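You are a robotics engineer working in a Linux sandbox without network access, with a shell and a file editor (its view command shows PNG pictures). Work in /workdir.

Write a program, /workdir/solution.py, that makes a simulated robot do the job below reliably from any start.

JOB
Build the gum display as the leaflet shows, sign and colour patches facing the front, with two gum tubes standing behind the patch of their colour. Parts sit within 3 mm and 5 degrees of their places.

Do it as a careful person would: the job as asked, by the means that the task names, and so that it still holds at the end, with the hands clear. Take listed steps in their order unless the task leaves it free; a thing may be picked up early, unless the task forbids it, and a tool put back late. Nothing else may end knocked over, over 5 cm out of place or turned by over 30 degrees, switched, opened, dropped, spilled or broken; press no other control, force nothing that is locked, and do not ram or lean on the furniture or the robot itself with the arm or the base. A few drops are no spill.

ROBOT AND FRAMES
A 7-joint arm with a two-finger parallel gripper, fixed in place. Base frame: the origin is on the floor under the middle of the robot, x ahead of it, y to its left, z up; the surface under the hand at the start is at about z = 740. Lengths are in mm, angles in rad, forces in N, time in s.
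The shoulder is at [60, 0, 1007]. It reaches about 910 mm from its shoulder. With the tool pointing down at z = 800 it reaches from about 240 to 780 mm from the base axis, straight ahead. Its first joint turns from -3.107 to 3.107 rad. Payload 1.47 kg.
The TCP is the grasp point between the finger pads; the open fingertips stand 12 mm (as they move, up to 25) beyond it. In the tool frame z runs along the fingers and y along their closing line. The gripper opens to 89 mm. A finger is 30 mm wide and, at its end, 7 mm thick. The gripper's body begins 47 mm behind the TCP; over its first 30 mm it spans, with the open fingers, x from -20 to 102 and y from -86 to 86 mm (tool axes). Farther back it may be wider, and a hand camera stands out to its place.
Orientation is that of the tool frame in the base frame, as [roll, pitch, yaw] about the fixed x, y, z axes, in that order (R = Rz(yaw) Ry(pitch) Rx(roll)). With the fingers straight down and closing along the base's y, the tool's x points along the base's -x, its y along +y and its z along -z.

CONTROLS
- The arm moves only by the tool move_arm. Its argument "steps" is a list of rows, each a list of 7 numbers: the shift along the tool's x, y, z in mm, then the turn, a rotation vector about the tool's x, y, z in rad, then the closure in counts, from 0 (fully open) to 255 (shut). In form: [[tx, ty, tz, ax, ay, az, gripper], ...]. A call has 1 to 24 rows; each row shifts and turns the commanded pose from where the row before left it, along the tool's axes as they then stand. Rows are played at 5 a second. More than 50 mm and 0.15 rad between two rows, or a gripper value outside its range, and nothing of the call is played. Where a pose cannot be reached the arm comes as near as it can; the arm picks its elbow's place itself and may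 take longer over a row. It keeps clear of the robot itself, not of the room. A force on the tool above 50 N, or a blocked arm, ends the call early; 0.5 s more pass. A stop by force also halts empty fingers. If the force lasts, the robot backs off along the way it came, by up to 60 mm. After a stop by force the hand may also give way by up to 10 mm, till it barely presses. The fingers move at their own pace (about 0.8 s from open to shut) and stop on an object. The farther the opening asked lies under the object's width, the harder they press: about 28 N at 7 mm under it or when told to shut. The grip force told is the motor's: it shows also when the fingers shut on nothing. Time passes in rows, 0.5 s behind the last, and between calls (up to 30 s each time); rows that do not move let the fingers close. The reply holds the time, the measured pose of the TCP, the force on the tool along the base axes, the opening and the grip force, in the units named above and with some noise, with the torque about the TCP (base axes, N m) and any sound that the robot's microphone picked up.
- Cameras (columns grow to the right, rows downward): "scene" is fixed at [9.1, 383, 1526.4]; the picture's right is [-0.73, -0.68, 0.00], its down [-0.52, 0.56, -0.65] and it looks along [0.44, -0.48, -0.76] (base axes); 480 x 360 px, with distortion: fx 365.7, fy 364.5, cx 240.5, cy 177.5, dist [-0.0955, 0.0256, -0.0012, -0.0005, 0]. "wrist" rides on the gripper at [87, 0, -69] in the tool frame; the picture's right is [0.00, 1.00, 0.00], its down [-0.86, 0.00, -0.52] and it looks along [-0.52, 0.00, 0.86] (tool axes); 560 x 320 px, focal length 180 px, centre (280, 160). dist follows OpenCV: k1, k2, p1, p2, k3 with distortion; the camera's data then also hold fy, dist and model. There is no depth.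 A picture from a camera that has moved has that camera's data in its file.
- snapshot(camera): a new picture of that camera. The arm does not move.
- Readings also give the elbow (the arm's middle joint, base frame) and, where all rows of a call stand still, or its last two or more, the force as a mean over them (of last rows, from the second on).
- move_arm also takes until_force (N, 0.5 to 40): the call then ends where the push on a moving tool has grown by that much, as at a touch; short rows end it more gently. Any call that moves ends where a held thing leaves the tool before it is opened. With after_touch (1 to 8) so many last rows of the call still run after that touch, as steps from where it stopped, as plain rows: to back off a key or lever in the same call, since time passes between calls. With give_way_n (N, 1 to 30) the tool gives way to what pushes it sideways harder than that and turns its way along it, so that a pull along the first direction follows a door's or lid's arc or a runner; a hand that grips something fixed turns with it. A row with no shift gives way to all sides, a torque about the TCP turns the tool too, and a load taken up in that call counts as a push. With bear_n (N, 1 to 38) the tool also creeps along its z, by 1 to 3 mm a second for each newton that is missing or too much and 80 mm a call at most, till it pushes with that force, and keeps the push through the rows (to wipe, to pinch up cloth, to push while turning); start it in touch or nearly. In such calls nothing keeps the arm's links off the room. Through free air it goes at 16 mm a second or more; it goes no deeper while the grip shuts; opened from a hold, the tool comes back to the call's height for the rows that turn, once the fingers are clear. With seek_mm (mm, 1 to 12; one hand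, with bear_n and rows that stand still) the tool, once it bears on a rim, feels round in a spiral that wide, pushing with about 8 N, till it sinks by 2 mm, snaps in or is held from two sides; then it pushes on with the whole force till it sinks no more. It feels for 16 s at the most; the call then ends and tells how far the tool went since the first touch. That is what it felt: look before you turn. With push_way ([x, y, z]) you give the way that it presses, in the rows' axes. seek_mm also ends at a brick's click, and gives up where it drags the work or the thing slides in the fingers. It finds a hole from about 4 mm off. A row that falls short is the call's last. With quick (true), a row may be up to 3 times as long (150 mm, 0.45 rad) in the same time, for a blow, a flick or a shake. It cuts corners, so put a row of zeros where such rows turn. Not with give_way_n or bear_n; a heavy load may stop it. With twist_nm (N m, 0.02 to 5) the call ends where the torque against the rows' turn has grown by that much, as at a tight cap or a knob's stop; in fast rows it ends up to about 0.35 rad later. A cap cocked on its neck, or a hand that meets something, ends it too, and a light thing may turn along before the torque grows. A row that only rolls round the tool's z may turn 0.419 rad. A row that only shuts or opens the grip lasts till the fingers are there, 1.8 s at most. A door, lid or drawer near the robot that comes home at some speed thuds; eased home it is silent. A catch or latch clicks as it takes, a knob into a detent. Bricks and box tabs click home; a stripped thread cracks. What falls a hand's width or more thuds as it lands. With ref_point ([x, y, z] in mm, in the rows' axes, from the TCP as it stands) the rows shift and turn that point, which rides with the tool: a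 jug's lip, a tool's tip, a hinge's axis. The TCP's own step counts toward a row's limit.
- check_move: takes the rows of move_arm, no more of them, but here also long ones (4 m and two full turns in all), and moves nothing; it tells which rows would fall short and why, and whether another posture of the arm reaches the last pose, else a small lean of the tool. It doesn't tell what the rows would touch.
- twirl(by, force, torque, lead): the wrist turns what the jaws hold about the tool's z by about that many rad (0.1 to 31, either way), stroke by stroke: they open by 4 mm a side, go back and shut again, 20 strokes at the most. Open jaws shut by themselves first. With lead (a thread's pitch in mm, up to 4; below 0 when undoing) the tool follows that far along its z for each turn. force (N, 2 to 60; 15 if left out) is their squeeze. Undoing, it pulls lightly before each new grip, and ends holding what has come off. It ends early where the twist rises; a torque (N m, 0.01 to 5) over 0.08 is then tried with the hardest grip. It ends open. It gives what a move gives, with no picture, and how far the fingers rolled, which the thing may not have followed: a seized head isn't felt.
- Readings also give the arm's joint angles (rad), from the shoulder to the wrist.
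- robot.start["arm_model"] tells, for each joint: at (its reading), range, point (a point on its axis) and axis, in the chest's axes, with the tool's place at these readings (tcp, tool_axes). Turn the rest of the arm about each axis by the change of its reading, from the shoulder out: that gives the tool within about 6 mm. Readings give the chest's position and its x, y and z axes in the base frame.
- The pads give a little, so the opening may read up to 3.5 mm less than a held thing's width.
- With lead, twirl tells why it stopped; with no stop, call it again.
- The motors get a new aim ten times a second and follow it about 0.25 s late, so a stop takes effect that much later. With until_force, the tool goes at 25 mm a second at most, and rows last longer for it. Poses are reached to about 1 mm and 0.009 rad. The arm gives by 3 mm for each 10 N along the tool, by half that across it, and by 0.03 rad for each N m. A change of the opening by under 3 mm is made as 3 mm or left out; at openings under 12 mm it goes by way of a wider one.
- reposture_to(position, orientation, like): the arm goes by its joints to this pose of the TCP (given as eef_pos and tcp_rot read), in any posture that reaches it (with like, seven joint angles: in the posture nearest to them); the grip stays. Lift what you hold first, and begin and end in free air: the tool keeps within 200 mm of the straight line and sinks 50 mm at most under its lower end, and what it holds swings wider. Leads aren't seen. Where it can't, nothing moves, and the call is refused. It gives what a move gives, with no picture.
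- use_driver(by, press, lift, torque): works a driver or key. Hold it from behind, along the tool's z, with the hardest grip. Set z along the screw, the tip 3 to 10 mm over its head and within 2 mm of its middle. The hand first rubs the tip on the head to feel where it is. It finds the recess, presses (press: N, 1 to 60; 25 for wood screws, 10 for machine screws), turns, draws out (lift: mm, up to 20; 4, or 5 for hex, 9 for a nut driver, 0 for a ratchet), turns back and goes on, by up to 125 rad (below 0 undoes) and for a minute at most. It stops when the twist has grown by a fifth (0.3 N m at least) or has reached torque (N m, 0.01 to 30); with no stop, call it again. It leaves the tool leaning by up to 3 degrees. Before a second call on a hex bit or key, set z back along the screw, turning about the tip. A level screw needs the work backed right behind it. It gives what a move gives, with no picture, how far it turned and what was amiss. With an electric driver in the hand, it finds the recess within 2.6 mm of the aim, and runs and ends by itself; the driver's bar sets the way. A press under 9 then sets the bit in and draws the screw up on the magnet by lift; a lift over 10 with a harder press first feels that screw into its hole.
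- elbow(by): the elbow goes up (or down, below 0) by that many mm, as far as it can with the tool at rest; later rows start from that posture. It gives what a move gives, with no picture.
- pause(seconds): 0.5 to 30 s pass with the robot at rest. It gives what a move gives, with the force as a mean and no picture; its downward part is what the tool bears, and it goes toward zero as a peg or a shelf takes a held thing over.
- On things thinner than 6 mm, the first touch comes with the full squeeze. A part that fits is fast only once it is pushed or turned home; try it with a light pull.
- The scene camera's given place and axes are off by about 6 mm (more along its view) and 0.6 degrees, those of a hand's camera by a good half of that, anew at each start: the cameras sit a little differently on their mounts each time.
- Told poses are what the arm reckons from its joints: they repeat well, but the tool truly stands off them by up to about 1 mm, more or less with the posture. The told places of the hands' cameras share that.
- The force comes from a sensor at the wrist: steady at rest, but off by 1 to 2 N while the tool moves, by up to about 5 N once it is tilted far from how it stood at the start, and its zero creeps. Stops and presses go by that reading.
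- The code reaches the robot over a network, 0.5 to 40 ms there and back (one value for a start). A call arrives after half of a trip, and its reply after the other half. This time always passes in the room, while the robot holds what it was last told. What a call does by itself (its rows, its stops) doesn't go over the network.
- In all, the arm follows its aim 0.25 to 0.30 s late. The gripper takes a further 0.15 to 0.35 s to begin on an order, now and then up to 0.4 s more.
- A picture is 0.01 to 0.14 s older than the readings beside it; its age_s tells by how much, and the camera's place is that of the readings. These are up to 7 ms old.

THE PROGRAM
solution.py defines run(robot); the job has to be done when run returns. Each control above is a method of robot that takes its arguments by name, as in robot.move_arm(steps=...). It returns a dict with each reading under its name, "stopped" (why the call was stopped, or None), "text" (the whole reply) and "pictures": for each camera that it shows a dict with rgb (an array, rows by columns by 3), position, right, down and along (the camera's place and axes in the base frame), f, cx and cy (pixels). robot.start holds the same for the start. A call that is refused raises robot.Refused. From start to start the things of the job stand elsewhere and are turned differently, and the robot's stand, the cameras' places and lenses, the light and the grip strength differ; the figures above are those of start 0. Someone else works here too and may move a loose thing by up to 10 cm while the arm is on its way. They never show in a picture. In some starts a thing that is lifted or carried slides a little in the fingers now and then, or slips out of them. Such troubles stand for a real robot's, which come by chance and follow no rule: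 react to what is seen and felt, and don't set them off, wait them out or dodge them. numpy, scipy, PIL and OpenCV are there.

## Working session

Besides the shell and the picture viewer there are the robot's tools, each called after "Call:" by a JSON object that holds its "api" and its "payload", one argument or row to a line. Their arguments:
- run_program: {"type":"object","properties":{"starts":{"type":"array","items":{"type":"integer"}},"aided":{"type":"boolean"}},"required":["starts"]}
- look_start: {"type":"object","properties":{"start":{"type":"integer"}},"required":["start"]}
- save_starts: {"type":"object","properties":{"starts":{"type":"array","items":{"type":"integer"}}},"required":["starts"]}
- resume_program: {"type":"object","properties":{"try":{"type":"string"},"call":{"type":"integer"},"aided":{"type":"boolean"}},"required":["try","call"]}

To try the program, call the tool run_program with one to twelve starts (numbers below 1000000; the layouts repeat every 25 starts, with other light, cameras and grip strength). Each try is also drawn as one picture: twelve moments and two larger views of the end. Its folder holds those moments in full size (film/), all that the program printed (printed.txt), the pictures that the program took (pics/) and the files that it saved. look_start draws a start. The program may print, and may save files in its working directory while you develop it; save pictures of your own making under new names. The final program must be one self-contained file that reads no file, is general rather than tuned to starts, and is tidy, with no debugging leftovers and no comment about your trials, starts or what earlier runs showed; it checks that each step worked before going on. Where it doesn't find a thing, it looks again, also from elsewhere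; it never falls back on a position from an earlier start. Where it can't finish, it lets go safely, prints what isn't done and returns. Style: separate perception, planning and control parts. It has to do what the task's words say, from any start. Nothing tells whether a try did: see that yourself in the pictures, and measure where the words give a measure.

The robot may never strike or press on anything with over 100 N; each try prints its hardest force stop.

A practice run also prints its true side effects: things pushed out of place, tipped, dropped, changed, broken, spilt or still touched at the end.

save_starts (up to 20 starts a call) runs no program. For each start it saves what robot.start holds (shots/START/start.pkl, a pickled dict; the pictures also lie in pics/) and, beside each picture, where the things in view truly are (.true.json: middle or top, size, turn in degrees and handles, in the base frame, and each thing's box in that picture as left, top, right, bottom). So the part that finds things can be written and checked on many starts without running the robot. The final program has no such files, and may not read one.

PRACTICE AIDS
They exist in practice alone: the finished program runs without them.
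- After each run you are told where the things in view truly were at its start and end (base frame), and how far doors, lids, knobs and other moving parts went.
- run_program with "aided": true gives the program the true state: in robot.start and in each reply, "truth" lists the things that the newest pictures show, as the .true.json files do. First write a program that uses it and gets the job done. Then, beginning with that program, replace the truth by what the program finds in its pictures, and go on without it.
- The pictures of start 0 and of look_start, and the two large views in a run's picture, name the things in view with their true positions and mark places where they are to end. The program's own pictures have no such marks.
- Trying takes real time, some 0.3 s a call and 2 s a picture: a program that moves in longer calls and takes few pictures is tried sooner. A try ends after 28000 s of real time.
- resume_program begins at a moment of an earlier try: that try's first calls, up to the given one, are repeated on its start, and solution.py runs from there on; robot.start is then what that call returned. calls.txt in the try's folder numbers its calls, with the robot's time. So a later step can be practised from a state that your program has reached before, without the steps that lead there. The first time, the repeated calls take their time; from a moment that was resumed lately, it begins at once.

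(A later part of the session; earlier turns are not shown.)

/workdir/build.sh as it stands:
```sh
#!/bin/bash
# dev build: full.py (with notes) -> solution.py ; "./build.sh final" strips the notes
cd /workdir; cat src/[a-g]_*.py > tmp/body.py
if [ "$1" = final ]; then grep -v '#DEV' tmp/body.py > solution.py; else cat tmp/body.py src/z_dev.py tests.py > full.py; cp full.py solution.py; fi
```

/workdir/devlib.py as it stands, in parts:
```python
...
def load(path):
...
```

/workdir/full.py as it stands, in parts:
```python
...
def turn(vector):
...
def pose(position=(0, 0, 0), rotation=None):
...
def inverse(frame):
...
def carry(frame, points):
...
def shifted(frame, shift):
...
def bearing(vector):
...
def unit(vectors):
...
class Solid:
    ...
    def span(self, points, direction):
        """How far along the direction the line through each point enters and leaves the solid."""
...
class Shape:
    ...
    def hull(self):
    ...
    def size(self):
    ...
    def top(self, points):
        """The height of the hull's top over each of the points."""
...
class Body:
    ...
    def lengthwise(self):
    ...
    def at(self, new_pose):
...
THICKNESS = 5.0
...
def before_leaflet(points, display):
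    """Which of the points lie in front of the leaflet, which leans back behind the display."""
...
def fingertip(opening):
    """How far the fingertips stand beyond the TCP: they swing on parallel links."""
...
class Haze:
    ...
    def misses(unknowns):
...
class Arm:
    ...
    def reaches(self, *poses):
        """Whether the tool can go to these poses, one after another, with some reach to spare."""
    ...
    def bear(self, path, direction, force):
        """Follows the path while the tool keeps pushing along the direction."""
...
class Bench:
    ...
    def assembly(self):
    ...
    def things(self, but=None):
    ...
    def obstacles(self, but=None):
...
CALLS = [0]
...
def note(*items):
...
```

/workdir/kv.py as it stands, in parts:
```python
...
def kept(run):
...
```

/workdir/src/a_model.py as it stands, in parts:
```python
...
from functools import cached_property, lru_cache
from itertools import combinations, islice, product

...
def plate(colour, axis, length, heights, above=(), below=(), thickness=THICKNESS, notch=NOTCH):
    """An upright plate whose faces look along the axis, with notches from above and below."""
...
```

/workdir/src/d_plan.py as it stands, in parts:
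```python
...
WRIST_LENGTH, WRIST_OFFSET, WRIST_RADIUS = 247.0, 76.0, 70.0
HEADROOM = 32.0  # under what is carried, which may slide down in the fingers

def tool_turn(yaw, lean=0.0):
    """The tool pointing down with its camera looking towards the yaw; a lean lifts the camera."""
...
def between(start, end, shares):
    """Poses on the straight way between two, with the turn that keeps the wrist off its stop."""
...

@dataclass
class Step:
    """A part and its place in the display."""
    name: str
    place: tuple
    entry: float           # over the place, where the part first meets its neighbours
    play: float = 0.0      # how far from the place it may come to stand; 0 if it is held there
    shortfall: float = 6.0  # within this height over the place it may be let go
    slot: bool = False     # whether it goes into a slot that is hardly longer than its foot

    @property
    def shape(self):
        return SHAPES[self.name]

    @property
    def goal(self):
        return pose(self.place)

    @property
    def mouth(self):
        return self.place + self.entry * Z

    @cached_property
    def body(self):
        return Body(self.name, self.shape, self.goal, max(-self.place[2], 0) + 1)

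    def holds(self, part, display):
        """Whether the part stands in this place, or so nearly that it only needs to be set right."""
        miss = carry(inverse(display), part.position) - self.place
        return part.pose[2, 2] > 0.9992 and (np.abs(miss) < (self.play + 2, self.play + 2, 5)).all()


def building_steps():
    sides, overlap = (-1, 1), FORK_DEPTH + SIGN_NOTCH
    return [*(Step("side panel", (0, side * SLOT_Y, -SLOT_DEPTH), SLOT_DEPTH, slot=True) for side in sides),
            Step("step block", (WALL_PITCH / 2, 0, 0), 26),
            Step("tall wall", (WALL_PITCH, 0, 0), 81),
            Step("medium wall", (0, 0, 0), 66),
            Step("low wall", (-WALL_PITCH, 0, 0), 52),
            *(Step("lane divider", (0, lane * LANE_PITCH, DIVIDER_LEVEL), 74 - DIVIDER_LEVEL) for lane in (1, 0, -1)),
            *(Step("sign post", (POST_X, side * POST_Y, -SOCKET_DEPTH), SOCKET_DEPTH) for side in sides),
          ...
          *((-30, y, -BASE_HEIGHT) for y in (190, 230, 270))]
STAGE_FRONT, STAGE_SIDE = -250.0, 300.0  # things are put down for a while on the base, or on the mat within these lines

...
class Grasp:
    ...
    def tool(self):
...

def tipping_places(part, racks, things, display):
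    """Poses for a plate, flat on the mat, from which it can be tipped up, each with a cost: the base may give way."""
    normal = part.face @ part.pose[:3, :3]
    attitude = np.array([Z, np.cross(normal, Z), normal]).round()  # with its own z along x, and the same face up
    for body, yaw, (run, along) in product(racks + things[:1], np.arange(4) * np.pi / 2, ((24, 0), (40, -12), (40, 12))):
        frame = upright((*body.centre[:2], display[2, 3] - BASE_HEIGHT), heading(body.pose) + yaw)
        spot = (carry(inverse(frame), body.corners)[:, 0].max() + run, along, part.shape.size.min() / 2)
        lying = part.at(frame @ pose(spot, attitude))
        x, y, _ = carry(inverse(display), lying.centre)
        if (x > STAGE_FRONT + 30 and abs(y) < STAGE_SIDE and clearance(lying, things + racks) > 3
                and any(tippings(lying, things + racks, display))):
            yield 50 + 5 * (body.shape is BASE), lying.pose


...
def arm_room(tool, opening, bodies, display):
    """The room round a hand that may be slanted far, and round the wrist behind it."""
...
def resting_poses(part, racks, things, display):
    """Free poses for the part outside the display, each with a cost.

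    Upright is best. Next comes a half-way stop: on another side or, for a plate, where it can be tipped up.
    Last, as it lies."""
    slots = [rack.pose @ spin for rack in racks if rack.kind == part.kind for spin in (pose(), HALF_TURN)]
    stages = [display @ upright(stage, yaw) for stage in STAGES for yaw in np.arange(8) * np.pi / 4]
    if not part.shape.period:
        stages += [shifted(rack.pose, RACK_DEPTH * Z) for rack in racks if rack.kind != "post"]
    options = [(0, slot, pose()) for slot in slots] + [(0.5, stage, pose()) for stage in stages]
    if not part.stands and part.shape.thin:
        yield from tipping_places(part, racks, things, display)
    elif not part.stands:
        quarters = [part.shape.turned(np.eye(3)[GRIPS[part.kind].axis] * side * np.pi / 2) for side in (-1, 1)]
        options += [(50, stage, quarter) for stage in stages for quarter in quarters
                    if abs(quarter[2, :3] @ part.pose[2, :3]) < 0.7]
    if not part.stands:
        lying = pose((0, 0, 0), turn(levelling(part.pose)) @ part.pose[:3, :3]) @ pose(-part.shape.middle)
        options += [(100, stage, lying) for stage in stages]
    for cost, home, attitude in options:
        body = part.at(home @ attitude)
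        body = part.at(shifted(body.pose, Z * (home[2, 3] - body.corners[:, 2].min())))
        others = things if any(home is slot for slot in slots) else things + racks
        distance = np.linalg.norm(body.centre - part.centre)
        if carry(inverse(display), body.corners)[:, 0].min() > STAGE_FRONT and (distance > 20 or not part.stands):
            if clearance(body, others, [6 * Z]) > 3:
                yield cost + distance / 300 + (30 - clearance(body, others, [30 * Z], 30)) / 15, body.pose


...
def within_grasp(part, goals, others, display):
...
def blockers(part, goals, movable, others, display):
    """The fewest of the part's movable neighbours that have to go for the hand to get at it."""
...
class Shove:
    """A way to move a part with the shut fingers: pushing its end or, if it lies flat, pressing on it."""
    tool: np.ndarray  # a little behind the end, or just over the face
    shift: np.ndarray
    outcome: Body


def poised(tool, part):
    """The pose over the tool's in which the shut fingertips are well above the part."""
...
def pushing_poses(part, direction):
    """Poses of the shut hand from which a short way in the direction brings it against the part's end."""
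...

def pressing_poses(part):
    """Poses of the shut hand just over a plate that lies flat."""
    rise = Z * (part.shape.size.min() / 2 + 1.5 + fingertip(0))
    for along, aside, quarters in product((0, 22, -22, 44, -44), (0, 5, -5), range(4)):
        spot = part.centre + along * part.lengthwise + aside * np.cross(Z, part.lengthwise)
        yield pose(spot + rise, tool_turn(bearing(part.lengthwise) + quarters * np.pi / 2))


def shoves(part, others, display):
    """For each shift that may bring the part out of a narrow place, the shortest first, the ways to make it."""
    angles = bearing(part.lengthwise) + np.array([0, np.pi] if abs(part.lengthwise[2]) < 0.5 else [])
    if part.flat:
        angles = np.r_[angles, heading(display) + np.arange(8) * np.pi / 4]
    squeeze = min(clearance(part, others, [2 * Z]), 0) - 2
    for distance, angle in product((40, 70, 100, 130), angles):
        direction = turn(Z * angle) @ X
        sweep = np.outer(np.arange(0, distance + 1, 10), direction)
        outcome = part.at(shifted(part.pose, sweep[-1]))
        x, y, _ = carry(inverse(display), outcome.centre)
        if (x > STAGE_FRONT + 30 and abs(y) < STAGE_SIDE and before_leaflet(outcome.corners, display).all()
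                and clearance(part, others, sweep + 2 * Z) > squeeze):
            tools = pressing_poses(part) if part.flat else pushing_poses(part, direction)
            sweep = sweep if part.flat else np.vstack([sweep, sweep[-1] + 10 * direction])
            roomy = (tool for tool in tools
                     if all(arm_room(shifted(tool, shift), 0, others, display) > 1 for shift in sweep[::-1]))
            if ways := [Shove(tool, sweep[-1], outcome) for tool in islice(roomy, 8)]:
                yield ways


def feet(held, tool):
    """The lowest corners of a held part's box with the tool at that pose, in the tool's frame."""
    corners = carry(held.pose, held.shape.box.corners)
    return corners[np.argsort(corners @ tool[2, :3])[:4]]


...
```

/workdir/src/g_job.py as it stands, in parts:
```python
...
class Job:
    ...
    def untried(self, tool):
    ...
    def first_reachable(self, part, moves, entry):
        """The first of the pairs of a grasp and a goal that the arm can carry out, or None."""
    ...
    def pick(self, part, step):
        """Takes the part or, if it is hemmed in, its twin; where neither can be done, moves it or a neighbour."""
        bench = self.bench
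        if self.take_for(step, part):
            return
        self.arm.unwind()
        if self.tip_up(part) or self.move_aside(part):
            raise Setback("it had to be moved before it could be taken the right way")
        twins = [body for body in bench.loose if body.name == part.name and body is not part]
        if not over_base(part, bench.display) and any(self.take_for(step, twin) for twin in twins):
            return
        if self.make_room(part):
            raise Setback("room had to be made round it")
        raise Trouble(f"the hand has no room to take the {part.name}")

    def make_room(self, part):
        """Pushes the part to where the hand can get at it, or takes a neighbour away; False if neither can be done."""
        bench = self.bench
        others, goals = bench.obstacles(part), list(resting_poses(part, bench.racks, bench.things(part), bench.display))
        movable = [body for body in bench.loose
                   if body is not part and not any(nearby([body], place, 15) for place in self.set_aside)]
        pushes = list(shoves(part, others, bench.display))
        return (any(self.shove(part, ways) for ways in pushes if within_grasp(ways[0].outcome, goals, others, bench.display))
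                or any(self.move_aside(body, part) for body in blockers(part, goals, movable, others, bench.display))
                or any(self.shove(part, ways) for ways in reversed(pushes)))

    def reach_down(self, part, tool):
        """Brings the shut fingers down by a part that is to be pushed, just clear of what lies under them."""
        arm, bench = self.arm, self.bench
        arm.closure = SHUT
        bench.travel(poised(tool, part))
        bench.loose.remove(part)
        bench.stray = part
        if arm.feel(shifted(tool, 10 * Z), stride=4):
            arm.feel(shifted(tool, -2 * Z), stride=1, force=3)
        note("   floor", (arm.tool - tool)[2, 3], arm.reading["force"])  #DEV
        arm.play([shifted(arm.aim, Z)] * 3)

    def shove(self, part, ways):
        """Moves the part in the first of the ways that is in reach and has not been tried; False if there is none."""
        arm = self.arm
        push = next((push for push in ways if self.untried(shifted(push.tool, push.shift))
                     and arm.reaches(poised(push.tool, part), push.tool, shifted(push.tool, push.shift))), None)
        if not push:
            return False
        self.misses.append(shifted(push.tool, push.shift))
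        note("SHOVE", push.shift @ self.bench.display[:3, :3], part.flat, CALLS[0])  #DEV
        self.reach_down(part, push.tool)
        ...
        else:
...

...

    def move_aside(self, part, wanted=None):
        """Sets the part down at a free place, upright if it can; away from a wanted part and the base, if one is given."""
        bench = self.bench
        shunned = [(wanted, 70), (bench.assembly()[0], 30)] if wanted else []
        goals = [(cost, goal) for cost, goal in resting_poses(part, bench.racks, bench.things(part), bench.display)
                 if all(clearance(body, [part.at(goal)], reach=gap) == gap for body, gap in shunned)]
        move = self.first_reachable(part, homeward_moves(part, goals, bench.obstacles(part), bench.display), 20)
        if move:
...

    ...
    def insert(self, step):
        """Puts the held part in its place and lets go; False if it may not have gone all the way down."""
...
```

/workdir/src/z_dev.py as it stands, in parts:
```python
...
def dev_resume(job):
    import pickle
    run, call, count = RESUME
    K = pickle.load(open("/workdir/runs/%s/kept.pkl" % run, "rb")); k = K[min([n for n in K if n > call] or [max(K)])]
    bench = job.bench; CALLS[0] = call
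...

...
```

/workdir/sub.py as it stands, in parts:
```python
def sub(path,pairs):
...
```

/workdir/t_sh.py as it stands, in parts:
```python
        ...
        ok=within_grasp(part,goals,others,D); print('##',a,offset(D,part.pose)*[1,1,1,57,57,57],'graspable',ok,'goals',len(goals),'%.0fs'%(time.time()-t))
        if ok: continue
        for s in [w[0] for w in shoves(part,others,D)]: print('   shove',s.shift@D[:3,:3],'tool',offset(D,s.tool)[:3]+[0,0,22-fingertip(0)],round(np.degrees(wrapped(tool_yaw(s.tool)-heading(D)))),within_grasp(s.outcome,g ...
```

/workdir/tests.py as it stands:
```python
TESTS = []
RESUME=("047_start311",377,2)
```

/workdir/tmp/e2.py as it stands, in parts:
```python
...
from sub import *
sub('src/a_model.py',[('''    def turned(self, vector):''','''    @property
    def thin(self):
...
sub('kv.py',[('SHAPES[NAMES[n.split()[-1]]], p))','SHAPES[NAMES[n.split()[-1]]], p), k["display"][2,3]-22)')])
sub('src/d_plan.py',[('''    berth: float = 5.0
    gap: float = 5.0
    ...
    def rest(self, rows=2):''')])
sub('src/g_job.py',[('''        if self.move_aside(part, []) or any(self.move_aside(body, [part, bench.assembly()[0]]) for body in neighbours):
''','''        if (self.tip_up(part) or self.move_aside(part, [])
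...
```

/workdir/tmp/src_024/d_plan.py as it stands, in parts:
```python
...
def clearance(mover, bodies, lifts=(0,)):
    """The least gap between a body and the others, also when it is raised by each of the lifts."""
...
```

```bash
cd /workdir && export OMP_NUM_THREADS=1 OPENBLAS_NUM_THREADS=1 && cat > tmp/e.py <<'E'
import sys; sys.path.insert(0,'/workdir')
from sub import *
between('src/d_plan.py','def pressing_poses(part):','def feet(held','''def shoves(part, others, display):
    """For each push that may bring the part out of a narrow place, the shortest first, the ways to make it."""
    squeeze = min(clearance(part, others, [2 * Z]), 0) - 2
    for distance, side in product((40, 70, 100, 130) * int(abs(part.lengthwise[2]) < 0.5), (1, -1)):
        direction = unit(side * part.lengthwise * (1, 1, 0))
        sweep = np.outer(np.arange(0, distance + 11, 10), direction)
        outcome = part.at(shifted(part.pose, distance * direction))
        x, y, _ = carry(inverse(display), outcome.centre)
        if (x > STAGE_FRONT + 30 and abs(y) < STAGE_SIDE and before_leaflet(outcome.corners, display).all()
                and clearance(part, others, sweep[:-1] + 2 * Z) > squeeze):
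            roomy = (tool for tool in pushing_poses(part, direction)
                     if all(arm_room(shifted(tool, shift), 0, others, display) > 1 for shift in sweep[::-1]))
            if ways := [Shove(tool, sweep[-1], outcome) for tool in islice(roomy, 8)]:
                yield ways


''')
sub('src/d_plan.py',[('''    """A way to move a part with the shut fingers: pushing its end or, if it lies flat, pressing on it."""
    tool: np.ndarray  # a little behind the end, or just over the face
''','''    """A way to push a part along its length with the shut fingers."""
    tool: np.ndarray  # a little behind the part's end
''')])
between('src/d_plan.py','@dataclass\nclass Tipping:','def tipping_places(','''@dataclass
class Tipping:
    """A way to stand up a plate: the flank of the shut fingers pushes its foot against the side
    of the base or a rack, and then takes its top edge up in an arc."""
    tool: np.ndarray  # a little behind the edge that is pushed
    way: np.ndarray   # of the push
    run: float        # from there till the foot meets the side
    radius: float
    slope: float      # of the plate where the arc begins
    outcome: Body

    def outward(self, slope):
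        return np.sin(slope) * Z - np.cos(slope) * self.way

    def shift(self, slope):
        """From the start of the arc to where the plate has the given slope."""
        return self.radius * (self.outward(slope) - self.outward(self.slope))


def run_to_side(part, way, others):
    """How far a plate's foot can go along the way till it lies flush against a firm side; None if it can't."""
    foot = part.position + np.outer(np.linspace(-0.5, 0.5, 21), part.lengthwise * part.shape.size.max())
    runs = np.full((2, len(foot)), 99.0)  # from along the foot to loose things, and to firm ones
    for body in others:
        enter, leave = body.shape.hull.span(carry(inverse(body.pose), foot), way @ body.pose[:3, :3])
        firm = int(body.name == "base" or body.name.startswith("rack"))
        runs[firm] = np.minimum(runs[firm], np.where((enter < leave) & (leave > 0), enter, 99))
    run = runs[1, 9:12].max()
    return run if -8 < run < min(45, runs[0].min() - 3, runs[1].min() + 8) else None


def tippings(part, others, display):
    """The ways to stand up a plate that lies flat or leans, with its foot close before a firm side.

    One that leans on that very side comes up by the push on its foot alone."""
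    slope, radius = np.arcsin(min(part.pose[2, 2], 1)), part.shape.top(np.zeros((1, 3)))[0]
    if not (part.shape.thin and -0.1 < slope < 1.2 and abs(part.lengthwise[2]) < 0.1):
        return
    footward = unit(-part.pose[:3, 2] * (1, 1, 0))
    pushes = [(footward, carry(part.pose, radius * Z), slope), (-footward, part.position, UPRIGHT)]
    for (way, edge, start), side in product(pushes[:1 + (slope > 0.3)], (1, -1)):
        if (run := run_to_side(part, way, others)) is not None:
            tips = edge - 25 * way + Z * (fingertip(0) - THICKNESS / 2)
            raised = turn(np.cross(Z, footward) * (np.pi / 2 - slope)) @ part.pose[:3, :3]
            tipping = Tipping(pose(tips, tool_turn(bearing(side * way))), way, run + 10, radius, start,
                              part.at(pose(part.position + run * way, raised)))
            shifts = [0] + [(run + 2) * way + tipping.shift(angle) for angle in np.linspace(start, UPRIGHT, 4)[1:]]
            if all(arm_room(shifted(tipping.tool, 3 * Z + shift), 0, others, display) > 2 for shift in shifts):
                yield tipping


''')
sub('src/d_plan.py',[('HEADROOM = 32.0','UPRIGHT = 1.5    # the slope from which a plate that is tipped up drops on to its foot\nHEADROOM = 32.0')])
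between('src/g_job.py','''        note("SHOVE"''','    def move_aside(self','''        note("SHOVE", push.shift @ self.bench.display[:3, :3], CALLS[0])  #DEV
        self.reach_down(part, push.tool)
        if arm.shift(push.shift, 4, force=6):
            self.bench.stray = push.outcome
        arm.shift(-4 * unit(push.shift), force=10)
        arm.shift(50 * Z, 5, force=10)
        return True

    def tip_up(self, part):
        """Stands up a plate that lies flat or leans before a firm side; False if it doesn't lie so."""
        arm, bench = self.arm, self.bench
        tipping = next((tipping for tipping in tippings(part, bench.obstacles(part), bench.display)
                        if self.untried(tipping.tool) and arm.reaches(poised(tipping.tool, part), tipping.tool)), None)
        if not tipping:
            return False
        self.misses.append(tipping.tool)
        note("TIP", tipping.way @ bench.display[:3, :3], tipping.slope, CALLS[0])  #DEV
        self.reach_down(part, tipping.tool)
        if not arm.shift((tipping.run + 12) * tipping.way, 1, force=6 if tipping.slope < UPRIGHT else 3):
            note("   wall", (arm.tool - tipping.tool)[:3, 3] @ tipping.way - tipping.run, arm.reading["force"])  #DEV
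            bench.stray = tipping.outcome
            if tipping.slope < UPRIGHT:
                self.take_up(tipping)
            else:
                arm.shift(-3 * tipping.way, force=10)
        arm.shift(25 * Z, 4, force=15)
        return True

    def take_up(self, tipping):
        """Leads the top edge of a plate along its arc, pressing it towards the foot all the way."""
        arm = self.arm
        origin = arm.tool[:3, 3]  #DEV
        arm.bear([arm.aim] * 4, tipping.way, 6)
        stages = np.linspace(tipping.slope, UPRIGHT, 7)
        for slopes in np.linspace(stages[:-1], stages[1:], int(tipping.radius / 6) + 2, axis=1):
            path = [shifted(arm.aim, tipping.shift(slope) - tipping.shift(slopes[0])) for slope in slopes[1:]]
            arm.bear(path, -tipping.outward(slopes.mean()), 6)
            note("   arc", slopes[-1], np.array([tipping.way, Z]) @ (arm.tool[:3, 3] - origin - tipping.shift(slopes[-1])), np.array([tipping.way, Z]) @ arm.reading["force"], arm.reading["text"][-120:].split("]]")[-1])  #DEV

''')
sub('src/g_job.py',[('if self.tip_up(part) or self.move_aside(part):','if part.flat and self.tip_up(part) or self.move_aside(part) or self.tip_up(part):')])
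sub('t_sh.py',[("        if ok: continue\n","        print('   tips',[(t.way@D[:3,:3],round(t.run),round(t.slope,2)) for t in tippings(part,others,D)])\n        if ok: continue\n")])
E
python tmp/e.py && ./build.sh && python t_sh.py divider runs/047_start309 runs/047_start310 runs/047_start311:300 runs/046_start312 runs/046_start311 2>&1 | tail -60; grep -n "snap\|found lane" runs/047_start311/log.txt | sed -n '/found/{x;p;x;p};h'
```

```text
## runs/047_start309 [ -13.24 -266.65  -18.05   -0.      0.02    0.12] graspable True goals 50 3s
   tips []
## runs/047_start309 [ -13.46 -228.58  -18.07   -0.      0.01    0.31] graspable True goals 50 2s
   tips []
## runs/047_start309 [ -21.22 -115.07  -19.16   62.08    0.29    1.18] graspable True goals 83 2s
   tips [(array([-0.02,  1.  ,  0.  ]), 11, np.float64(0.48)), (array([-0.02,  1.  ,  0.  ]), 11, np.float64(0.48))]
## runs/047_start310 [ -13.93 -265.24  -17.71    0.01   -0.01   -0.14] graspable True goals 54 2s
   tips []
## runs/047_start310 [ -14.14 -227.08  -17.83    0.      0.01   -0.2 ] graspable True goals 54 2s
   tips []
## runs/047_start310 [  -8.32 -126.48  -20.54  -22.08    0.19   -0.76] graspable False goals 109 10s
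   tips []
   shove [-50.     0.68   0.  ] tool [  69.65 -131.74   21.82] -91 True
   shove [-79.99   1.09   0.  ] tool [  69.65 -131.74   21.82] -91 True
   shove [-109.99    1.49    0.  ] tool [  69.66 -130.57   29.47] -91 True
   shove [-139.99    1.9     0.  ] tool [  69.66 -130.57   29.47] -91 True
## runs/047_start311:300 [ -12.92 -266.57  -18.05    0.01   -0.01    0.03] graspable True goals 45 2s
   tips []
## runs/047_start311:300 [ -13.02 -228.48  -18.03   -0.      0.      0.01] graspable True goals 45 2s
   tips []
## runs/047_start311:300 [-117.72  -62.66  -18.97   48.61   46.45   76.72] graspable False goals 84 6s
   tips []
   shove [ -2.97 -49.91   0.  ] tool [-91.76  14.14   7.33] 177 False
## runs/046_start312 [ -13.67 -267.34  -18.01   -0.02    0.01   -0.04] graspable True goals 44 3s
   tips []
## runs/046_start312 [ -13.71 -229.16  -18.05   -0.     -0.     -0.13] graspable True goals 44 2s
   tips []
## runs/046_start312 [-103.7   -26.29  -19.46  -40.18   37.76  -79.58] graspable False goals 83 8s
   tips []
   shove [  3.34 -49.89   0.  ] tool [-106.57   51.7     5.32] -176 False
   shove [-3.34 49.89  0.  ] tool [ -80.23 -102.97   23.97] -176 True
   shove [  5.34 -79.82   0.  ] tool [-111.65   55.37    1.97] -86 True
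   shove [-5.34 79.82  0.  ] tool [ -80.23 -102.97   23.97] -176 False
   shove [ -7.35 109.75   0.  ] tool [ -80.23 -102.97   23.97] -176 False
   shove [ -9.35 139.69   0.  ] tool [ -80.23 -102.97   23.97] -176 True
## runs/046_start311 [ -18.29 -116.69  -21.99    0.      0.      0.1 ] graspable False goals 47 6s
   tips []
   shove [-50.    -0.08   0.  ] tool [  59.74 -135.77   26.86] -90 True
   shove [-80.    -0.13   0.  ] tool [  59.74 -135.77   26.86] -90 True
   shove [-110.     -0.18    0.  ] tool [  59.74 -135.77   26.86] -90 True
   shove [-140.     -0.24    0.  ] tool [  59.74 -135.77   26.86] -90 True
## runs/046_start311 [-72.63 -40.81 -19.48 -68.81 -69.11  69.11] graspable False goals 85 3s
   tips []
   shove [  0.22 -50.     0.  ] tool [-103.72   37.06    4.87] -180 False
28:   snap 65
92:found lane divider [ -13.26 -266.43  -18.1     0.02   -0.03   -0.09] [ 481.24 -362.38  776.02]
92:found lane divider [ -13.26 -266.43  -18.1     0.02   -0.03   -0.09] [ 481.24 -362.38  776.02]
96:found lane divider [ -12.83 -152.29  -17.91    0.01   -0.03   -0.07] [ 481.99 -248.23  776.18]
96:found lane divider [ -12.83 -152.29  -17.91    0.01   -0.03   -0.07] [ 481.99 -248.23  776.18]
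100:found lane divider [ -13.27 -228.34  -18.07    0.01   -0.02   -0.11] [ 481.34 -324.29  776.04]
330:   snap 276
384:found lane divider [-100.38 -106.44   18.79 -127.87  -49.78  -11.13] [ 391.96 -185.57  771.4 ]
411:   snap 311
465:found lane divider [-117.72  -62.66  -18.97   48.87   46.69   77.12] [ 398.79 -159.44  762.41]
481:   snap 343
537:found lane divider [-120.75  -79.83  -19.48   69.9    68.33   68.33] [ 398.9  -175.94  750.59]
552:   snap 374
608:found lane divider [-117.12 -125.46  -19.49   67.72   71.67   71.67] [ 402.25 -219.79  750.57]
```

```bash
cd /workdir && cat > tmp/e.py <<'E'
import sys; sys.path.insert(0,'/workdir')
from sub import *
sub('src/z_dev.py',[('''    run, call, count = RESUME
''','''    here = job.arm.tool[:3, 3]
    run, call, count = RESUME if not isinstance(RESUME, list) else min(RESUME, key=lambda r: np.linalg.norm(pickle.load(open("/workdir/runs/%s/kept.pkl" % r[0], "rb"))[r[1] + 1]["tool"][:3, 3] - here))
''')])
E
python tmp/e.py; for r in 047_start309 047_start310 047_start311 046_start312 046_start311; do grep "snap\|found lane" runs/$r/log.txt | grep -B1 found | grep snap | tr '\n' ' '; echo; done; printf 'TESTS = []\nRESUME=[("047_start309",265,3),("047_start310",313,3),("047_start311",310,3)]\n' > tests.py; ./build.sh
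```

```text
   snap 63    snap 266 
   snap 67    snap 278    snap 314 
   snap 65    snap 276    snap 311    snap 343    snap 374 
   snap 65    snap 283 
   snap 68    snap 305    snap 341    snap 413 
```

Call:
{"api": "resume_program", "payload": {
  "try": "047_start309",
  "call": 265,
  "aided": true
}}

```text
start 309: the program ran to its end; ended at 2091 s after 981 calls; force stops 0; side effects: none; picture: runs/050_start309/film.png
truly, at the start (base frame, mm): side panel middle [719.0, 104.0, 802.0], turned -45.0 degrees; side panel middle [800.0, 23.0, 802.0], turned -45.0 degrees; step block middle [409.0, 386.0, 763.0], turned -45.0 degrees; low wall middle [299.0, 238.0, 776.0], turned -45.0 degrees; medium wall middle [353.0, 292.0, 785.0], turned -45.0 degrees; tall wall middle [326.0, 265.0, 790.0], turned -45.0 degrees; lane divider middle [692.0, 131.0, 777.0], turned -45.0 degrees; lane divider middle [746.0, 77.0, 777.0], turned -45.0 degrees; lane divider middle [773.0, 50.0, 777.0], turned -45.0 degrees; sign post middle [435.0, 470.0, 820.0], turned -45.0 degrees; sign post middle [491.0, 414.0, 820.0], turned -45.0 degrees; header sign middle [380.0, 319.0, 789.0], turned -45.0 degrees; teal gum tube middle [605.0, 43.0, 787.0], turned -10.0 degrees; teal gum tube middle [605.0, -54.0, 787.0], turned -61.0 degrees; orange gum tube middle [701.0, -54.0, 787.0], turned 24.0 degrees; orange gum tube middle [491.0, 50.0, 787.0], turned -37.0 degrees
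truly, at the end (base frame, mm): side panel middle [660.0, 180.0, 806.0], turned -45.0 degrees; side panel middle [526.0, 315.0, 806.0], turned -45.0 degrees; step block middle [610.0, 265.0, 785.0], turned -45.0 degrees; low wall middle [559.0, 214.0, 794.0], turned -45.0 degrees; medium wall middle [593.0, 248.0, 803.0], turned -45.0 degrees; tall wall middle [627.0, 281.0, 808.0], turned -45.0 degrees; lane divider middle [596.0, 54.0, 751.0], turned 25.0 degrees; lane divider middle [559.0, 281.0, 825.0], turned -45.0 degrees; lane divider middle [593.0, 247.0, 825.0], turned -45.0 degrees; sign post middle [435.0, 470.0, 820.0], turned -45.0 degrees; header sign middle [380.0, 319.0, 789.0], turned -45.0 degrees; teal gum tube middle [498.0, 152.0, 787.0], turned 31.0 degrees; teal gum tube middle [605.0, -54.0, 787.0], turned -61.0 degrees; orange gum tube middle [701.0, -54.0, 787.0], turned 24.0 degrees; orange gum tube middle [491.0, 50.0, 787.0], turned -37.0 degrees; purple gum tube middle [653.0, -102.0, 787.0], turned -44.0 degrees
lane divider: it had to be moved before it could be taken the right way
lane divider: it had to be moved before it could be taken the right way
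lane divider: room had to be made round it
lane divider: it had to be moved before it could be taken the right way
lane divider: it had to be moved before it could be taken the right way
lane divider: room had to be made round it
lane divider: it slipped out of the fingers
lane divider: it had to be moved before it could be taken the right way
lane divider: it had to be moved before it could be taken the right way
lane divider: it had to be moved before it could be taken the right way
lane divider: it had to be moved before it could be taken the right way
lane divider: room had to be made round it
lane divider: room had to be made round it
lane divider: it had to be moved before it could be taken the right way
lane divider: it had to be moved before it could be taken the right way
lane divider: it had to be moved before it could be taken the right way
lane divider: it had to be moved before it could be taken the right way
lane divider: it had to be moved before it could be taken the right way
lane divider: it had to be moved before it could be taken the right way
lane divider: it had to be moved before it could be taken the right way
lane divider: it had to be moved before it could be taken the right way
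lane divider: it had to be moved before it could be taken the right way
lane divider: it had to be moved before it could be taken the right way
Stopped: the lane divider could not be put in place.
Not in place: lane divider, sign post, sign post, header sign, teal gum tube, orange gum tube, purple gum tube, white gum tube, teal gum tube, orange gum tube, purple gum tube, white gum tube.
```

Call:
{"api": "resume_program", "payload": {
  "try": "047_start310",
  "call": 313,
  "aided": true
}}

```text
start 310: the program ran to its end; ended at 1006 s after 263 calls; force stops 0; side effects: none; picture: runs/051_start310/film.png
truly, at the start (base frame, mm): side panel middle [684.0, 210.0, 802.0], turned -45.0 degrees; side panel middle [764.0, 130.0, 802.0], turned -45.0 degrees; step block middle [373.0, 492.0, 763.0], turned -45.0 degrees; low wall middle [264.0, 344.0, 776.0], turned -45.0 degrees; medium wall middle [317.0, 398.0, 785.0], turned -45.0 degrees; tall wall middle [291.0, 371.0, 790.0], turned -45.0 degrees; lane divider middle [657.0, 237.0, 777.0], turned -45.0 degrees; lane divider middle [711.0, 183.0, 777.0], turned -45.0 degrees; lane divider middle [737.0, 156.0, 777.0], turned -45.0 degrees; sign post middle [399.0, 576.0, 820.0], turned -45.0 degrees; sign post middle [456.0, 520.0, 820.0], turned -45.0 degrees; header sign middle [344.0, 425.0, 789.0], turned -45.0 degrees; teal gum tube middle [570.0, 149.0, 787.0], turned -10.0 degrees; teal gum tube middle [570.0, 52.0, 787.0], turned -61.0 degrees; orange gum tube middle [666.0, 52.0, 787.0], turned 24.0 degrees; orange gum tube middle [474.0, 149.0, 787.0], turned -95.0 degrees
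truly, at the end (base frame, mm): side panel middle [624.0, 286.0, 806.0], turned -45.0 degrees; side panel middle [490.0, 421.0, 806.0], turned -45.0 degrees; step block middle [574.0, 370.0, 785.0], turned -45.0 degrees; low wall middle [523.0, 319.0, 794.0], turned -45.0 degrees; medium wall middle [557.0, 353.0, 803.0], turned -45.0 degrees; tall wall middle [591.0, 387.0, 808.0], turned -45.0 degrees; lane divider middle [524.0, 387.0, 825.0], turned -45.0 degrees; lane divider middle [557.0, 353.0, 825.0], turned -45.0 degrees; lane divider middle [590.0, 320.0, 825.0], turned -45.0 degrees; sign post middle [399.0, 576.0, 820.0], turned -45.0 degrees; sign post middle [456.0, 520.0, 820.0], turned -45.0 degrees; header sign middle [344.0, 425.0, 789.0], turned -45.0 degrees; teal gum tube middle [570.0, 146.0, 787.0], turned -9.0 degrees; teal gum tube middle [570.0, 52.0, 787.0], turned -61.0 degrees; orange gum tube middle [666.0, 52.0, 787.0], turned 24.0 degrees; orange gum tube middle [474.0, 149.0, 787.0], turned -95.0 degrees
lane divider: room had to be made round it
lane divider: room had to be made round it
lane divider: room had to be made round it
lane divider: it had to be moved before it could be taken the right way
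Not in place: sign post, sign post, header sign, teal gum tube, orange gum tube, purple gum tube, white gum tube, teal gum tube, orange gum tube, purple gum tube, white gum tube.
```

Call:
{"api": "resume_program", "payload": {
  "try": "047_start311",
  "call": 310,
  "aided": true
}}

```text
start 311: the program ran to its end; ended at 851 s after 163 calls; force stops 0; side effects: none; picture: runs/052_start311/film.png
truly, at the start (base frame, mm): side panel middle [482.0, -285.0, 802.0], turned -90.0 degrees; side panel middle [482.0, -399.0, 802.0], turned -90.0 degrees; step block middle [462.0, 134.0, 763.0], turned -90.0 degrees; low wall middle [280.0, 107.0, 776.0], turned -90.0 degrees; medium wall middle [356.0, 107.0, 785.0], turned -90.0 degrees; tall wall middle [318.0, 107.0, 790.0], turned -90.0 degrees; lane divider middle [482.0, -247.0, 777.0], turned -90.0 degrees; lane divider middle [482.0, -323.0, 777.0], turned -90.0 degrees; lane divider middle [482.0, -361.0, 777.0], turned -90.0 degrees; sign post middle [540.0, 175.0, 820.0], turned -90.0 degrees; sign post middle [540.0, 95.0, 820.0], turned -90.0 degrees; header sign middle [394.0, 107.0, 789.0], turned -90.0 degrees; teal gum tube middle [358.0, -248.0, 787.0], turned -55.0 degrees; teal gum tube middle [290.0, -316.0, 787.0], turned -106.0 degrees; orange gum tube middle [358.0, -384.0, 787.0], turned -21.0 degrees; orange gum tube middle [290.0, -180.0, 787.0], turned -140.0 degrees
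truly, at the end (base frame, mm): side panel middle [495.0, -190.0, 806.0], turned -90.0 degrees; side panel middle [495.0, 0.0, 806.0], turned -90.0 degrees; step block middle [519.0, -95.0, 785.0], turned -90.0 degrees; low wall middle [447.0, -95.0, 794.0], turned -90.0 degrees; medium wall middle [495.0, -95.0, 803.0], turned -90.0 degrees; tall wall middle [543.0, -95.0, 808.0], turned -90.0 degrees; lane divider middle [400.0, -201.0, 751.0], turned -12.0 degrees; lane divider middle [495.0, -48.0, 825.0], turned -90.0 degrees; lane divider middle [518.0, -382.0, 767.0], turned -157.0 degrees; sign post middle [540.0, 175.0, 820.0], turned -90.0 degrees; sign post middle [540.0, 95.0, 820.0], turned -90.0 degrees; header sign middle [394.0, 107.0, 789.0], turned -90.0 degrees; teal gum tube middle [361.0, -253.0, 787.0], turned -58.0 degrees; teal gum tube middle [290.0, -316.0, 787.0], turned -106.0 degrees; orange gum tube middle [358.0, -384.0, 787.0], turned -21.0 degrees; orange gum tube middle [290.0, -180.0, 787.0], turned -140.0 degrees
lane divider: room had to be made round it
lane divider: it slipped out of the fingers
lane divider: room had to be made round it
Stopped: the hand has no room to take the lane divider.
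Not in place: lane divider, lane divider, sign post, sign post, header sign, teal gum tube, orange gum tube, purple gum tube, white gum tube, teal gum tube, orange gum tube, purple gum tube, white gum tube.
```

```bash
cd /workdir && for r in 050_start309 051_start310 052_start311; do echo "## $r"; grep "^found\|SETBACK\|^TIP\|^SHOVE\|^grasp\|=====\|wall \|floor" runs/$r/log.txt | cut -c1-170 | sed 's/it had to be moved.*/moved/'; done
```

```text
## 050_start309
found lane divider [ -21.36 -116.26  -19.53   59.31   -0.59    0.53] [674.2  136.66 763.34]
===== lane divider [ 0.  47.5 30. ] call 285
TIP [0. 1. 0.] 0.54 289
   floor -2.03 [-0.2, -0.3, 1.0]
SETBACK moved
found lane divider [ -20.62 -115.66  -20.12   62.48    0.25    1.15] [675.37 136.64 761.59]
TIP [-0.02  1.    0.  ] 0.48 322
   floor 0.49 [0.0, -0.4, 1.1]
SETBACK moved
found lane divider [ -20.06 -115.6   -20.19   62.55    0.4     1.13] [675.34 137.03 761.49]
SHOVE [-49.99  -0.97   0.  ] 356
   floor 6.27 [0.7, -0.7, 1.1]
SETBACK room had to be made round it
found lane divider [ -59.55 -115.02  -20.11   63.64    0.4     0.73] [647.17 109.78 761.17]
TIP [-0.01  1.    0.  ] 0.46 388
   floor 1.13 [0.5, -0.4, 0.8]
SETBACK moved
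found lane divider [ -58.94 -116.56  -21.12   62.19    1.36   -0.25] [648.76 109.22 760.69]
TIP [-0.02  1.    0.  ] 0.49 420
   floor 1.24 [0.4, -0.6, 1.3]
SETBACK moved
found lane divider [ -58.81 -115.97  -19.87   62.53    0.3     1.42] [648.43 109.64 761.82]
grasp 453 [ 0.    0.   70.36] width 34.6 from [ 0.  0. -1.] to [-0. -0. -1.] [0. 0. 1.] 
SETBACK room had to be made round it
found teal gum tube [-135.68   -1.27  -21.95   -0.     -0.     75.34] [497.61 151.8  786.67]
grasp 500 [20.32  0.   45.14] width 5.0 from [ 0.11  0.11 -0.99] to [ 0.11  0.11 -0.99] [0. 0. 1.] [3.02 5.82]
SETBACK it slipped out of the fingers
found lane divider [ -12.09 -266.89  -17.99    0.     -0.     -0.02] [772.92  51.03 776.63]
grasp 541 [24.    0.   39.42] width 5.0 from [-0. -0. -1.] to [ 0.  0. -1.] [0. 0. 1.] [4.82 2.4 ]
===== lane divider [ 0.  0. 30.] call 566
TIP [-0.01  1.    0.  ] 0.48 570
   floor 0.28 [0.2, -0.8, 1.3]
SETBACK moved
found lane divider [ -58.1  -116.57  -20.7    62.23    0.69    0.22] [649.15 110.08 761.1 ]
TIP [-0.01  1.    0.  ] 0.48 603
   floor 0.84 [-0.2, -0.6, 1.3]
SETBACK moved
found lane divider [ -57.35 -116.37  -20.84   62.13    0.36    0.64] [649.18 110.13 761.  ]
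grasp 639 [20.32  0.   45.14] width 5.0 from [ 0.11  0.11 -0.99] to [ 0.11  0.11 -0.99] [0. 0. 1.] [3.02 5.66]
===== lane divider [  0.  -47.5  30. ] call 661
TIP [-0.01  1.    0.  ] 0.49 666
   floor 1.02 [-0.2, -0.8, 1.6]
SETBACK moved
found lane divider [ -56.94 -116.64  -20.74   62.17    0.35    0.86] [649.69 110.54 761.09]
TIP [-0.01  1.    0.  ] 0.49 698
   floor 0.94 [-0.1, -0.8, 1.6]
SETBACK moved
found lane divider [ -56.73 -116.68  -21.11   62.72    0.73    0.32] [649.58 110.45 760.51]
SHOVE [-139.99   -1.51    0.  ] 729
   floor -2.3 [0.2, -0.9, 1.4]
SETBACK room had to be made round it
found lane divider [-138.96 -103.43  -19.5    89.94   -4.     -4.  ] [582.72  58.33 751.12]
grasp 763 [ 0.    0.   70.36] width 34.6 from [-0.  0. -1.] to [-0. -0. -1.] [0. 0. 1.] 
SETBACK room had to be made round it
found white gum tube [-195.24    0.51  -22.03   -0.     -0.    -87.13] [454.22 111.2  786.59]
grasp 805 [20.   21.55 21.5 ] width 43.0 from [ 0.  0. -1.] to [ 0. -0. -1.] [0.77 0.64 0.  ] 
SETBACK moved
found lane divider [-157.95 -138.11  -19.5    71.62   65.52   65.52] [596.09  54.14 751.12]
grasp 853 [20.   21.55 21.5 ] width 43.0 from [-0. -0. -1.] to [ 0.  0. -1.] [0.77 0.64 0.  ] 
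SETBACK moved
found lane divider [-158.55 -137.34  -19.49   71.79   65.24   65.24] [595.68  54.05 751.13]
grasp 901 [20.   21.55 21.5 ] width 43.0 from [-0. -0. -1.] to [-0. -0. -1.] [ 0.78  0.63 -0.  ] 
SETBACK moved
found lane divider [-158.07 -137.89  -19.51   71.78   65.26   65.26] [596.42  53.97 751.12]
grasp 951 [20.   21.55 21.5 ] width 43.0 from [ 0. -0. -1.] to [-0.  0. -1.] [0.77 0.63 0.  ] 
SETBACK moved
found lane divider [-158.61 -138.15  -19.51   71.7    65.38   65.38] [596.36  53.98 751.11]
grasp 995 [20.   21.56 21.5 ] width 43.0 from [ 0. -0. -1.] to [ 0. -0. -1.] [ 0.77  0.63 -0.  ] 
SETBACK moved
found lane divider [-158.01 -137.58  -19.51   71.8    65.22   65.22] [596.09  54.27 751.11]
grasp 1040 [20.   21.56 21.5 ] width 43.0 from [-0. -0. -1.] to [-0. -0. -1.] [ 0.78  0.63 -0.  ] 
SETBACK moved
found lane divider [-159.36 -137.36  -19.49   71.96   64.95   64.95] [595.53  53.49 751.13]
grasp 1083 [20.   21.55 21.5 ] width 43.0 from [-0. -0. -1.] to [ 0.  0. -1.] [0.78 0.63 0.  ] 
SETBACK moved
found lane divider [-158.75 -137.56  -19.51   72.07   64.77   64.77] [595.91  53.21 751.11]
grasp 1130 [20.   21.56 21.5 ] width 43.0 from [-0. -0. -1.] to [ 0.  0. -1.] [0.78 0.62 0.  ] 
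SETBACK moved
found lane divider [-158.64 -137.3   -19.51   72.24   64.47   64.47] [595.42  54.05 751.11]
grasp 1179 [20.   21.56 21.5 ] width 43.0 from [-0. -0. -1.] to [ 0.  0. -1.] [0.79 0.62 0.  ] 
SETBACK moved
found lane divider [-158.72 -137.2   -19.51   72.59   63.88   63.88] [595.64  53.48 751.11]
grasp 1227 [20.   21.56 21.5 ] width 43.0 from [-0. -0. -1.] to [ 0.  0. -1.] [0.79 0.61 0.  ] 
SETBACK moved
## 051_start310
found lane divider [  -7.76 -127.12  -19.92  -23.02    0.54   -0.58] [637.21 264.83 772.64]
===== lane divider [ 0.  47.5 30. ] call 333
SHOVE [-109.99    1.29    0.  ] 355
   floor -3.12 [-0.1, 0.2, 0.5]
SETBACK room had to be made round it
found lane divider [ -65.01 -137.48  -19.51  -46.77   -0.73   -0.1 ] [597.11 221.94 767.4 ]
SHOVE [-50.    -0.17   0.  ] 388
   floor 7.71 [-0.6, 0.3, 1.5]
SETBACK room had to be made round it
found lane divider [ -65.63 -137.93  -19.23  -47.55    0.65   -0.38] [597.25 222.   767.44]
SHOVE [-50.     0.52   0.  ] 419
   floor -1.82 [-0.1, 0.4, 0.6]
SETBACK room had to be made round it
found lane divider [-104.38 -136.42  -20.08  -37.06    0.11   -1.26] [571.17 193.18 769.55]
grasp 452 [10.99  0.   57.62] width 5.0 from [ 0.59 -0.24 -0.77] to [ 0.18  0.18 -0.97] [0. 0. 1.] 
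SETBACK moved
found lane divider [  -9.92 -152.74  -17.98    0.     -0.      0.26] [657.86 238.38 776.49]
grasp 497 [-24.     0.    40.82] width 5.0 from [-0.  0. -1.] to [ 0.  0. -1.] [0. 0. 1.] [5.18 2.52]
===== lane divider [ 0.  0. 30.] call 521
grasp 523 [24.    0.   39.42] width 5.0 from [-0. -0. -1.] to [ 0.  0. -1.] [0. 0. 1.] [4.82 2.64]
===== lane divider [  0.  -47.5  30. ] call 547
grasp 555 [20.32  0.   45.14] width 5.0 from [ 0.11  0.11 -0.99] to [ 0.11  0.11 -0.99] [0. 0. 1.] [3.02 6.16]
## 052_start311
found lane divider [-117.96  -62.46  -19.12   49.08   46.12   77.36] [ 398.77 -159.29  762.36]
===== lane divider [ 0.  47.5 30. ] call 329
SHOVE [ -3.06 -49.91   0.  ] 333
   floor -1.89 [-0.1, 0.2, -0.2]
SETBACK room had to be made round it
found lane divider [-120.05  -66.23  -19.49   69.31   69.26   69.26] [ 399.5  -161.87  750.58]
grasp 364 [24.    0.   39.42] width 5.0 from [ 0.  0. -1.] to [ 0.  0. -1.] [0. 0. 1.] [4.82 2.43]
SETBACK it slipped out of the fingers
found lane divider [  22.31 -264.09   -3.47   90.01    0.06    0.06] [ 518.35 -383.79  766.6 ]
grasp 413 [24.    0.   39.42] width 5.0 from [-0. -0. -1.] to [ 0.  0. -1.] [0. 0. 1.] [4.82 2.45]
===== lane divider [ 0.  0. 30.] call 438
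SHOVE [ -0.01 -50.     0.  ] 442
   floor 0.25 [-0.1, 0.2, 0.2]
SETBACK room had to be made round it
found lane divider [-118.27 -106.23  -19.4    64.13   66.55   71.9 ] [ 401.18 -201.6   752.91]
```

```bash
cd /workdir && export OMP_NUM_THREADS=1 OPENBLAS_NUM_THREADS=1 && cat > tmp/e.py <<'E'
import sys; sys.path.insert(0,'/workdir')
from sub import *
between('src/d_plan.py','@dataclass\nclass Tipping:','def run_to_side(','''@dataclass
class Tipping:
    """A way to stand up a plate against the side of the base or a rack with the flank of the shut fingers.

    A plate that leans comes up by a push alone. One that lies flat is pushed till its foot meets the side,
    and then its top edge is led up in an arc."""
    tool: np.ndarray  # a little behind the edge that is pushed
    way: np.ndarray   # of the push
    run: float        # from there till the plate goes no farther
    radius: float     # of the arc; 0 if there is none
    outcome: Body

    def outward(self, angle):
        return np.sin(angle) * Z - np.cos(angle) * self.way

    def shift(self, angle):
        """From the start of the arc to the given angle of the plate."""
        return self.radius * (self.outward(angle) + self.way)


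''')
between('src/d_plan.py','def tippings(','def tipping_places(','''def tippings(part, others, display):
    """The ways to stand up a plate that lies flat or leans, with its foot close before a firm side."""
    slope, height = np.arcsin(min(part.pose[2, 2], 1)), part.shape.top(np.zeros((1, 3)))[0]
    if not (part.flat or part.shape.thin and 0.3 < slope < 1.3 and abs(part.lengthwise[2]) < 0.1):
        return
    footward, top = unit(-part.pose[:3, 2] * (1, 1, 0)), carry(part.pose, height * Z)
    raised = turn(np.cross(Z, footward) * (np.pi / 2 - slope)) @ part.pose[:3, :3]
    for way, edge in [(footward, top)] + [(-footward, part.position)] * (not part.flat):
        run = run_to_side(part, way, others)
        for side in (1, -1) * (run is not None):
            tool = pose(edge - 25 * way + Z * (fingertip(0) - THICKNESS / 2), tool_turn(bearing(side * way)))
            rise = 0 if part.flat else (part.position - edge) @ way - THICKNESS
            tipping = Tipping(tool, way, 10 + run + rise, height * part.flat, part.at(pose(part.position + run * way, raised)))
            shifts = [0] + [(tipping.run - 5) * way + tipping.shift(angle) for angle in (0.5, 1, 1.5)]
            if all(arm_room(shifted(tool, 3 * Z + shift), 0, others, display) > 2 for shift in shifts):
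                yield tipping


''')
sub('src/d_plan.py',[('UPRIGHT = 1.5    # the slope from which a plate that is tipped up drops on to its foot\n','')])
between('src/g_job.py','''        note("TIP"''','    def move_aside(self','''        note("TIP", tipping.way @ bench.display[:3, :3], tipping.radius, CALLS[0])  #DEV
        self.reach_down(part, tipping.tool)
        if not arm.shift((tipping.run + 12) * tipping.way, 1, force=6 if tipping.radius else 4):
            note("   wall", (arm.tool - tipping.tool)[:3, 3] @ tipping.way - tipping.run, arm.reading["force"])  #DEV
            bench.stray = tipping.outcome
            if tipping.radius:
                self.lead_up(tipping)
            else:
                arm.shift(-4 * tipping.way, 1, force=10)
        arm.shift(25 * Z, 4, force=15)
        return True

    def lead_up(self, tipping):
        """Leads the top edge of a plate along its arc, pressing it towards the foot all the way."""
        arm = self.arm
        origin = arm.tool[:3, 3]  #DEV
        arm.bear([arm.aim] * 4, tipping.way, 6)
        for angles in np.linspace(0, 1.5, 7)[:-1, None] + np.linspace(0, 0.25, int(tipping.radius / 6) + 2):
            path = [shifted(arm.aim, tipping.shift(angle) - tipping.shift(angles[0])) for angle in angles[1:]]
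            arm.bear(path, -tipping.outward(angles.mean()), 6)
            note("   arc", angles[-1], np.array([tipping.way, Z]) @ (arm.tool[:3, 3] - origin - tipping.shift(angles[-1])), np.array([tipping.way, Z]) @ arm.reading["force"], arm.reading["text"][-120:].split("]]")[-1])  #DEV

''')
between('src/g_job.py','''    def make_room(self, part):''','    def reach_down(self','''    def free_places(self, part):
        """Where the part may be put down; one that has been set aside already is not put down just as it lies."""
        places = resting_poses(part, self.bench.racks, self.bench.things(part), self.bench.display)
        return [(cost, goal) for cost, goal in places if cost < AS_IT_LIES or not self.was_set_aside(part)]

    def was_set_aside(self, part):
        return any(np.linalg.norm(part.position - place) < 15 for place in self.set_aside)

    def make_room(self, part):
        """Takes a neighbour away, or pushes the part to where the hand can get at it; False if neither can be done."""
        bench = self.bench
        goals, others = self.free_places(part), bench.obstacles(part)
        movable = [body for body in bench.loose if body is not part and not self.was_set_aside(body)]
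        if any(self.move_aside(body, part) for body in blockers(part, goals, movable, others, bench.display)):
            return True
        pushes = list(shoves(part, others, bench.display))
        sure = (ways for ways in pushes if within_grasp(ways[0].outcome, goals, others, bench.display))
        return any(self.shove(part, ways) for ways in chain(sure, reversed(pushes)))

''')
between('src/g_job.py','''    def move_aside(self, part''','''        move = self.first_reachable(part, homeward''','''    def move_aside(self, part, wanted=None):
        """Sets the part down at a free place, upright if it can; away from a wanted part and the base, if one is given."""
        bench, goals = self.bench, self.free_places(part)
        if wanted:
            goals = [(cost - clearance(bench.assembly()[0], [part.at(goal)], reach=150) / 50, goal) for cost, goal in goals
                     if clearance(wanted, [part.at(goal)], reach=70) == 70]
''')
sub('src/d_plan.py',[('options += [(100, stage, lying)','options += [(AS_IT_LIES, stage, lying)'),('[(50, stage, quarter)','[(HALF_WAY, stage, quarter)'),('yield 50 + 5 *','yield HALF_WAY + 5 *'),
('STAGE_FRONT, STAGE_SIDE =','HALF_WAY, AS_IT_LIES = 50, 100  # the costs of putting a fallen part down other than upright\nSTAGE_FRONT, STAGE_SIDE =')])
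sub('src/a_model.py',[('import combinations,','import chain, combinations,')])
sub('t_sh.py',[("round(t.slope,2)","t.radius")])
E
python tmp/e.py && ./build.sh && python t_sh.py divider runs/047_start309 runs/047_start311:311 runs/046_start312 2>&1 | tail -60
```

```text
## runs/047_start309 [ -13.24 -266.65  -18.05   -0.      0.02    0.12] graspable True goals 50 2s
   tips []
## runs/047_start309 [ -13.46 -228.58  -18.07   -0.      0.01    0.31] graspable True goals 50 2s
   tips []
## runs/047_start309 [ -21.22 -115.07  -19.16   62.08    0.29    1.18] graspable True goals 83 1s
   tips [(array([-0.02,  1.  ,  0.  ]), 38, np.float64(0.0)), (array([-0.02,  1.  ,  0.  ]), 38, np.float64(0.0))]
## runs/047_start311:311 [ -13.78 -266.62  -18.05    0.01   -0.01   -0.16] graspable True goals 44 2s
   tips []
## runs/047_start311:311 [ -13.75 -228.53  -18.03   -0.      0.     -0.18] graspable True goals 44 1s
   tips []
## runs/047_start311:311 [-117.72  -62.66  -18.97   48.61   46.45   76.72] graspable False goals 84 5s
   tips []
   shove [ -2.97 -49.91   0.  ] tool [-91.76  14.14   7.33] 177 False
   shove [ -4.75 -79.86   0.  ] tool [-91.76  14.14   7.33] 177 False
   shove [  -6.53 -109.81    0.  ] tool [-91.76  14.14   7.33] 177 False
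## runs/046_start312 [ -13.67 -267.34  -18.01   -0.02    0.01   -0.04] graspable True goals 44 2s
   tips []
## runs/046_start312 [ -13.71 -229.16  -18.05   -0.     -0.     -0.13] graspable True goals 44 2s
   tips []
## runs/046_start312 [-103.7   -26.29  -19.46  -40.18   37.76  -79.58] graspable False goals 83 6s
   tips []
   shove [  3.34 -49.89   0.  ] tool [-106.57   51.7     5.32] -176 False
   shove [-3.34 49.89  0.  ] tool [ -80.23 -102.97   23.97] -176 False
   shove [  5.34 -79.82   0.  ] tool [-111.65   55.37    1.97] -86 True
   shove [-5.34 79.82  0.  ] tool [ -80.23 -102.97   23.97] -176 False
   shove [ -7.35 109.75   0.  ] tool [ -80.23 -102.97   23.97] -176 False
   shove [ -9.35 139.69   0.  ] tool [ -80.23 -102.97   23.97] -176 True
```

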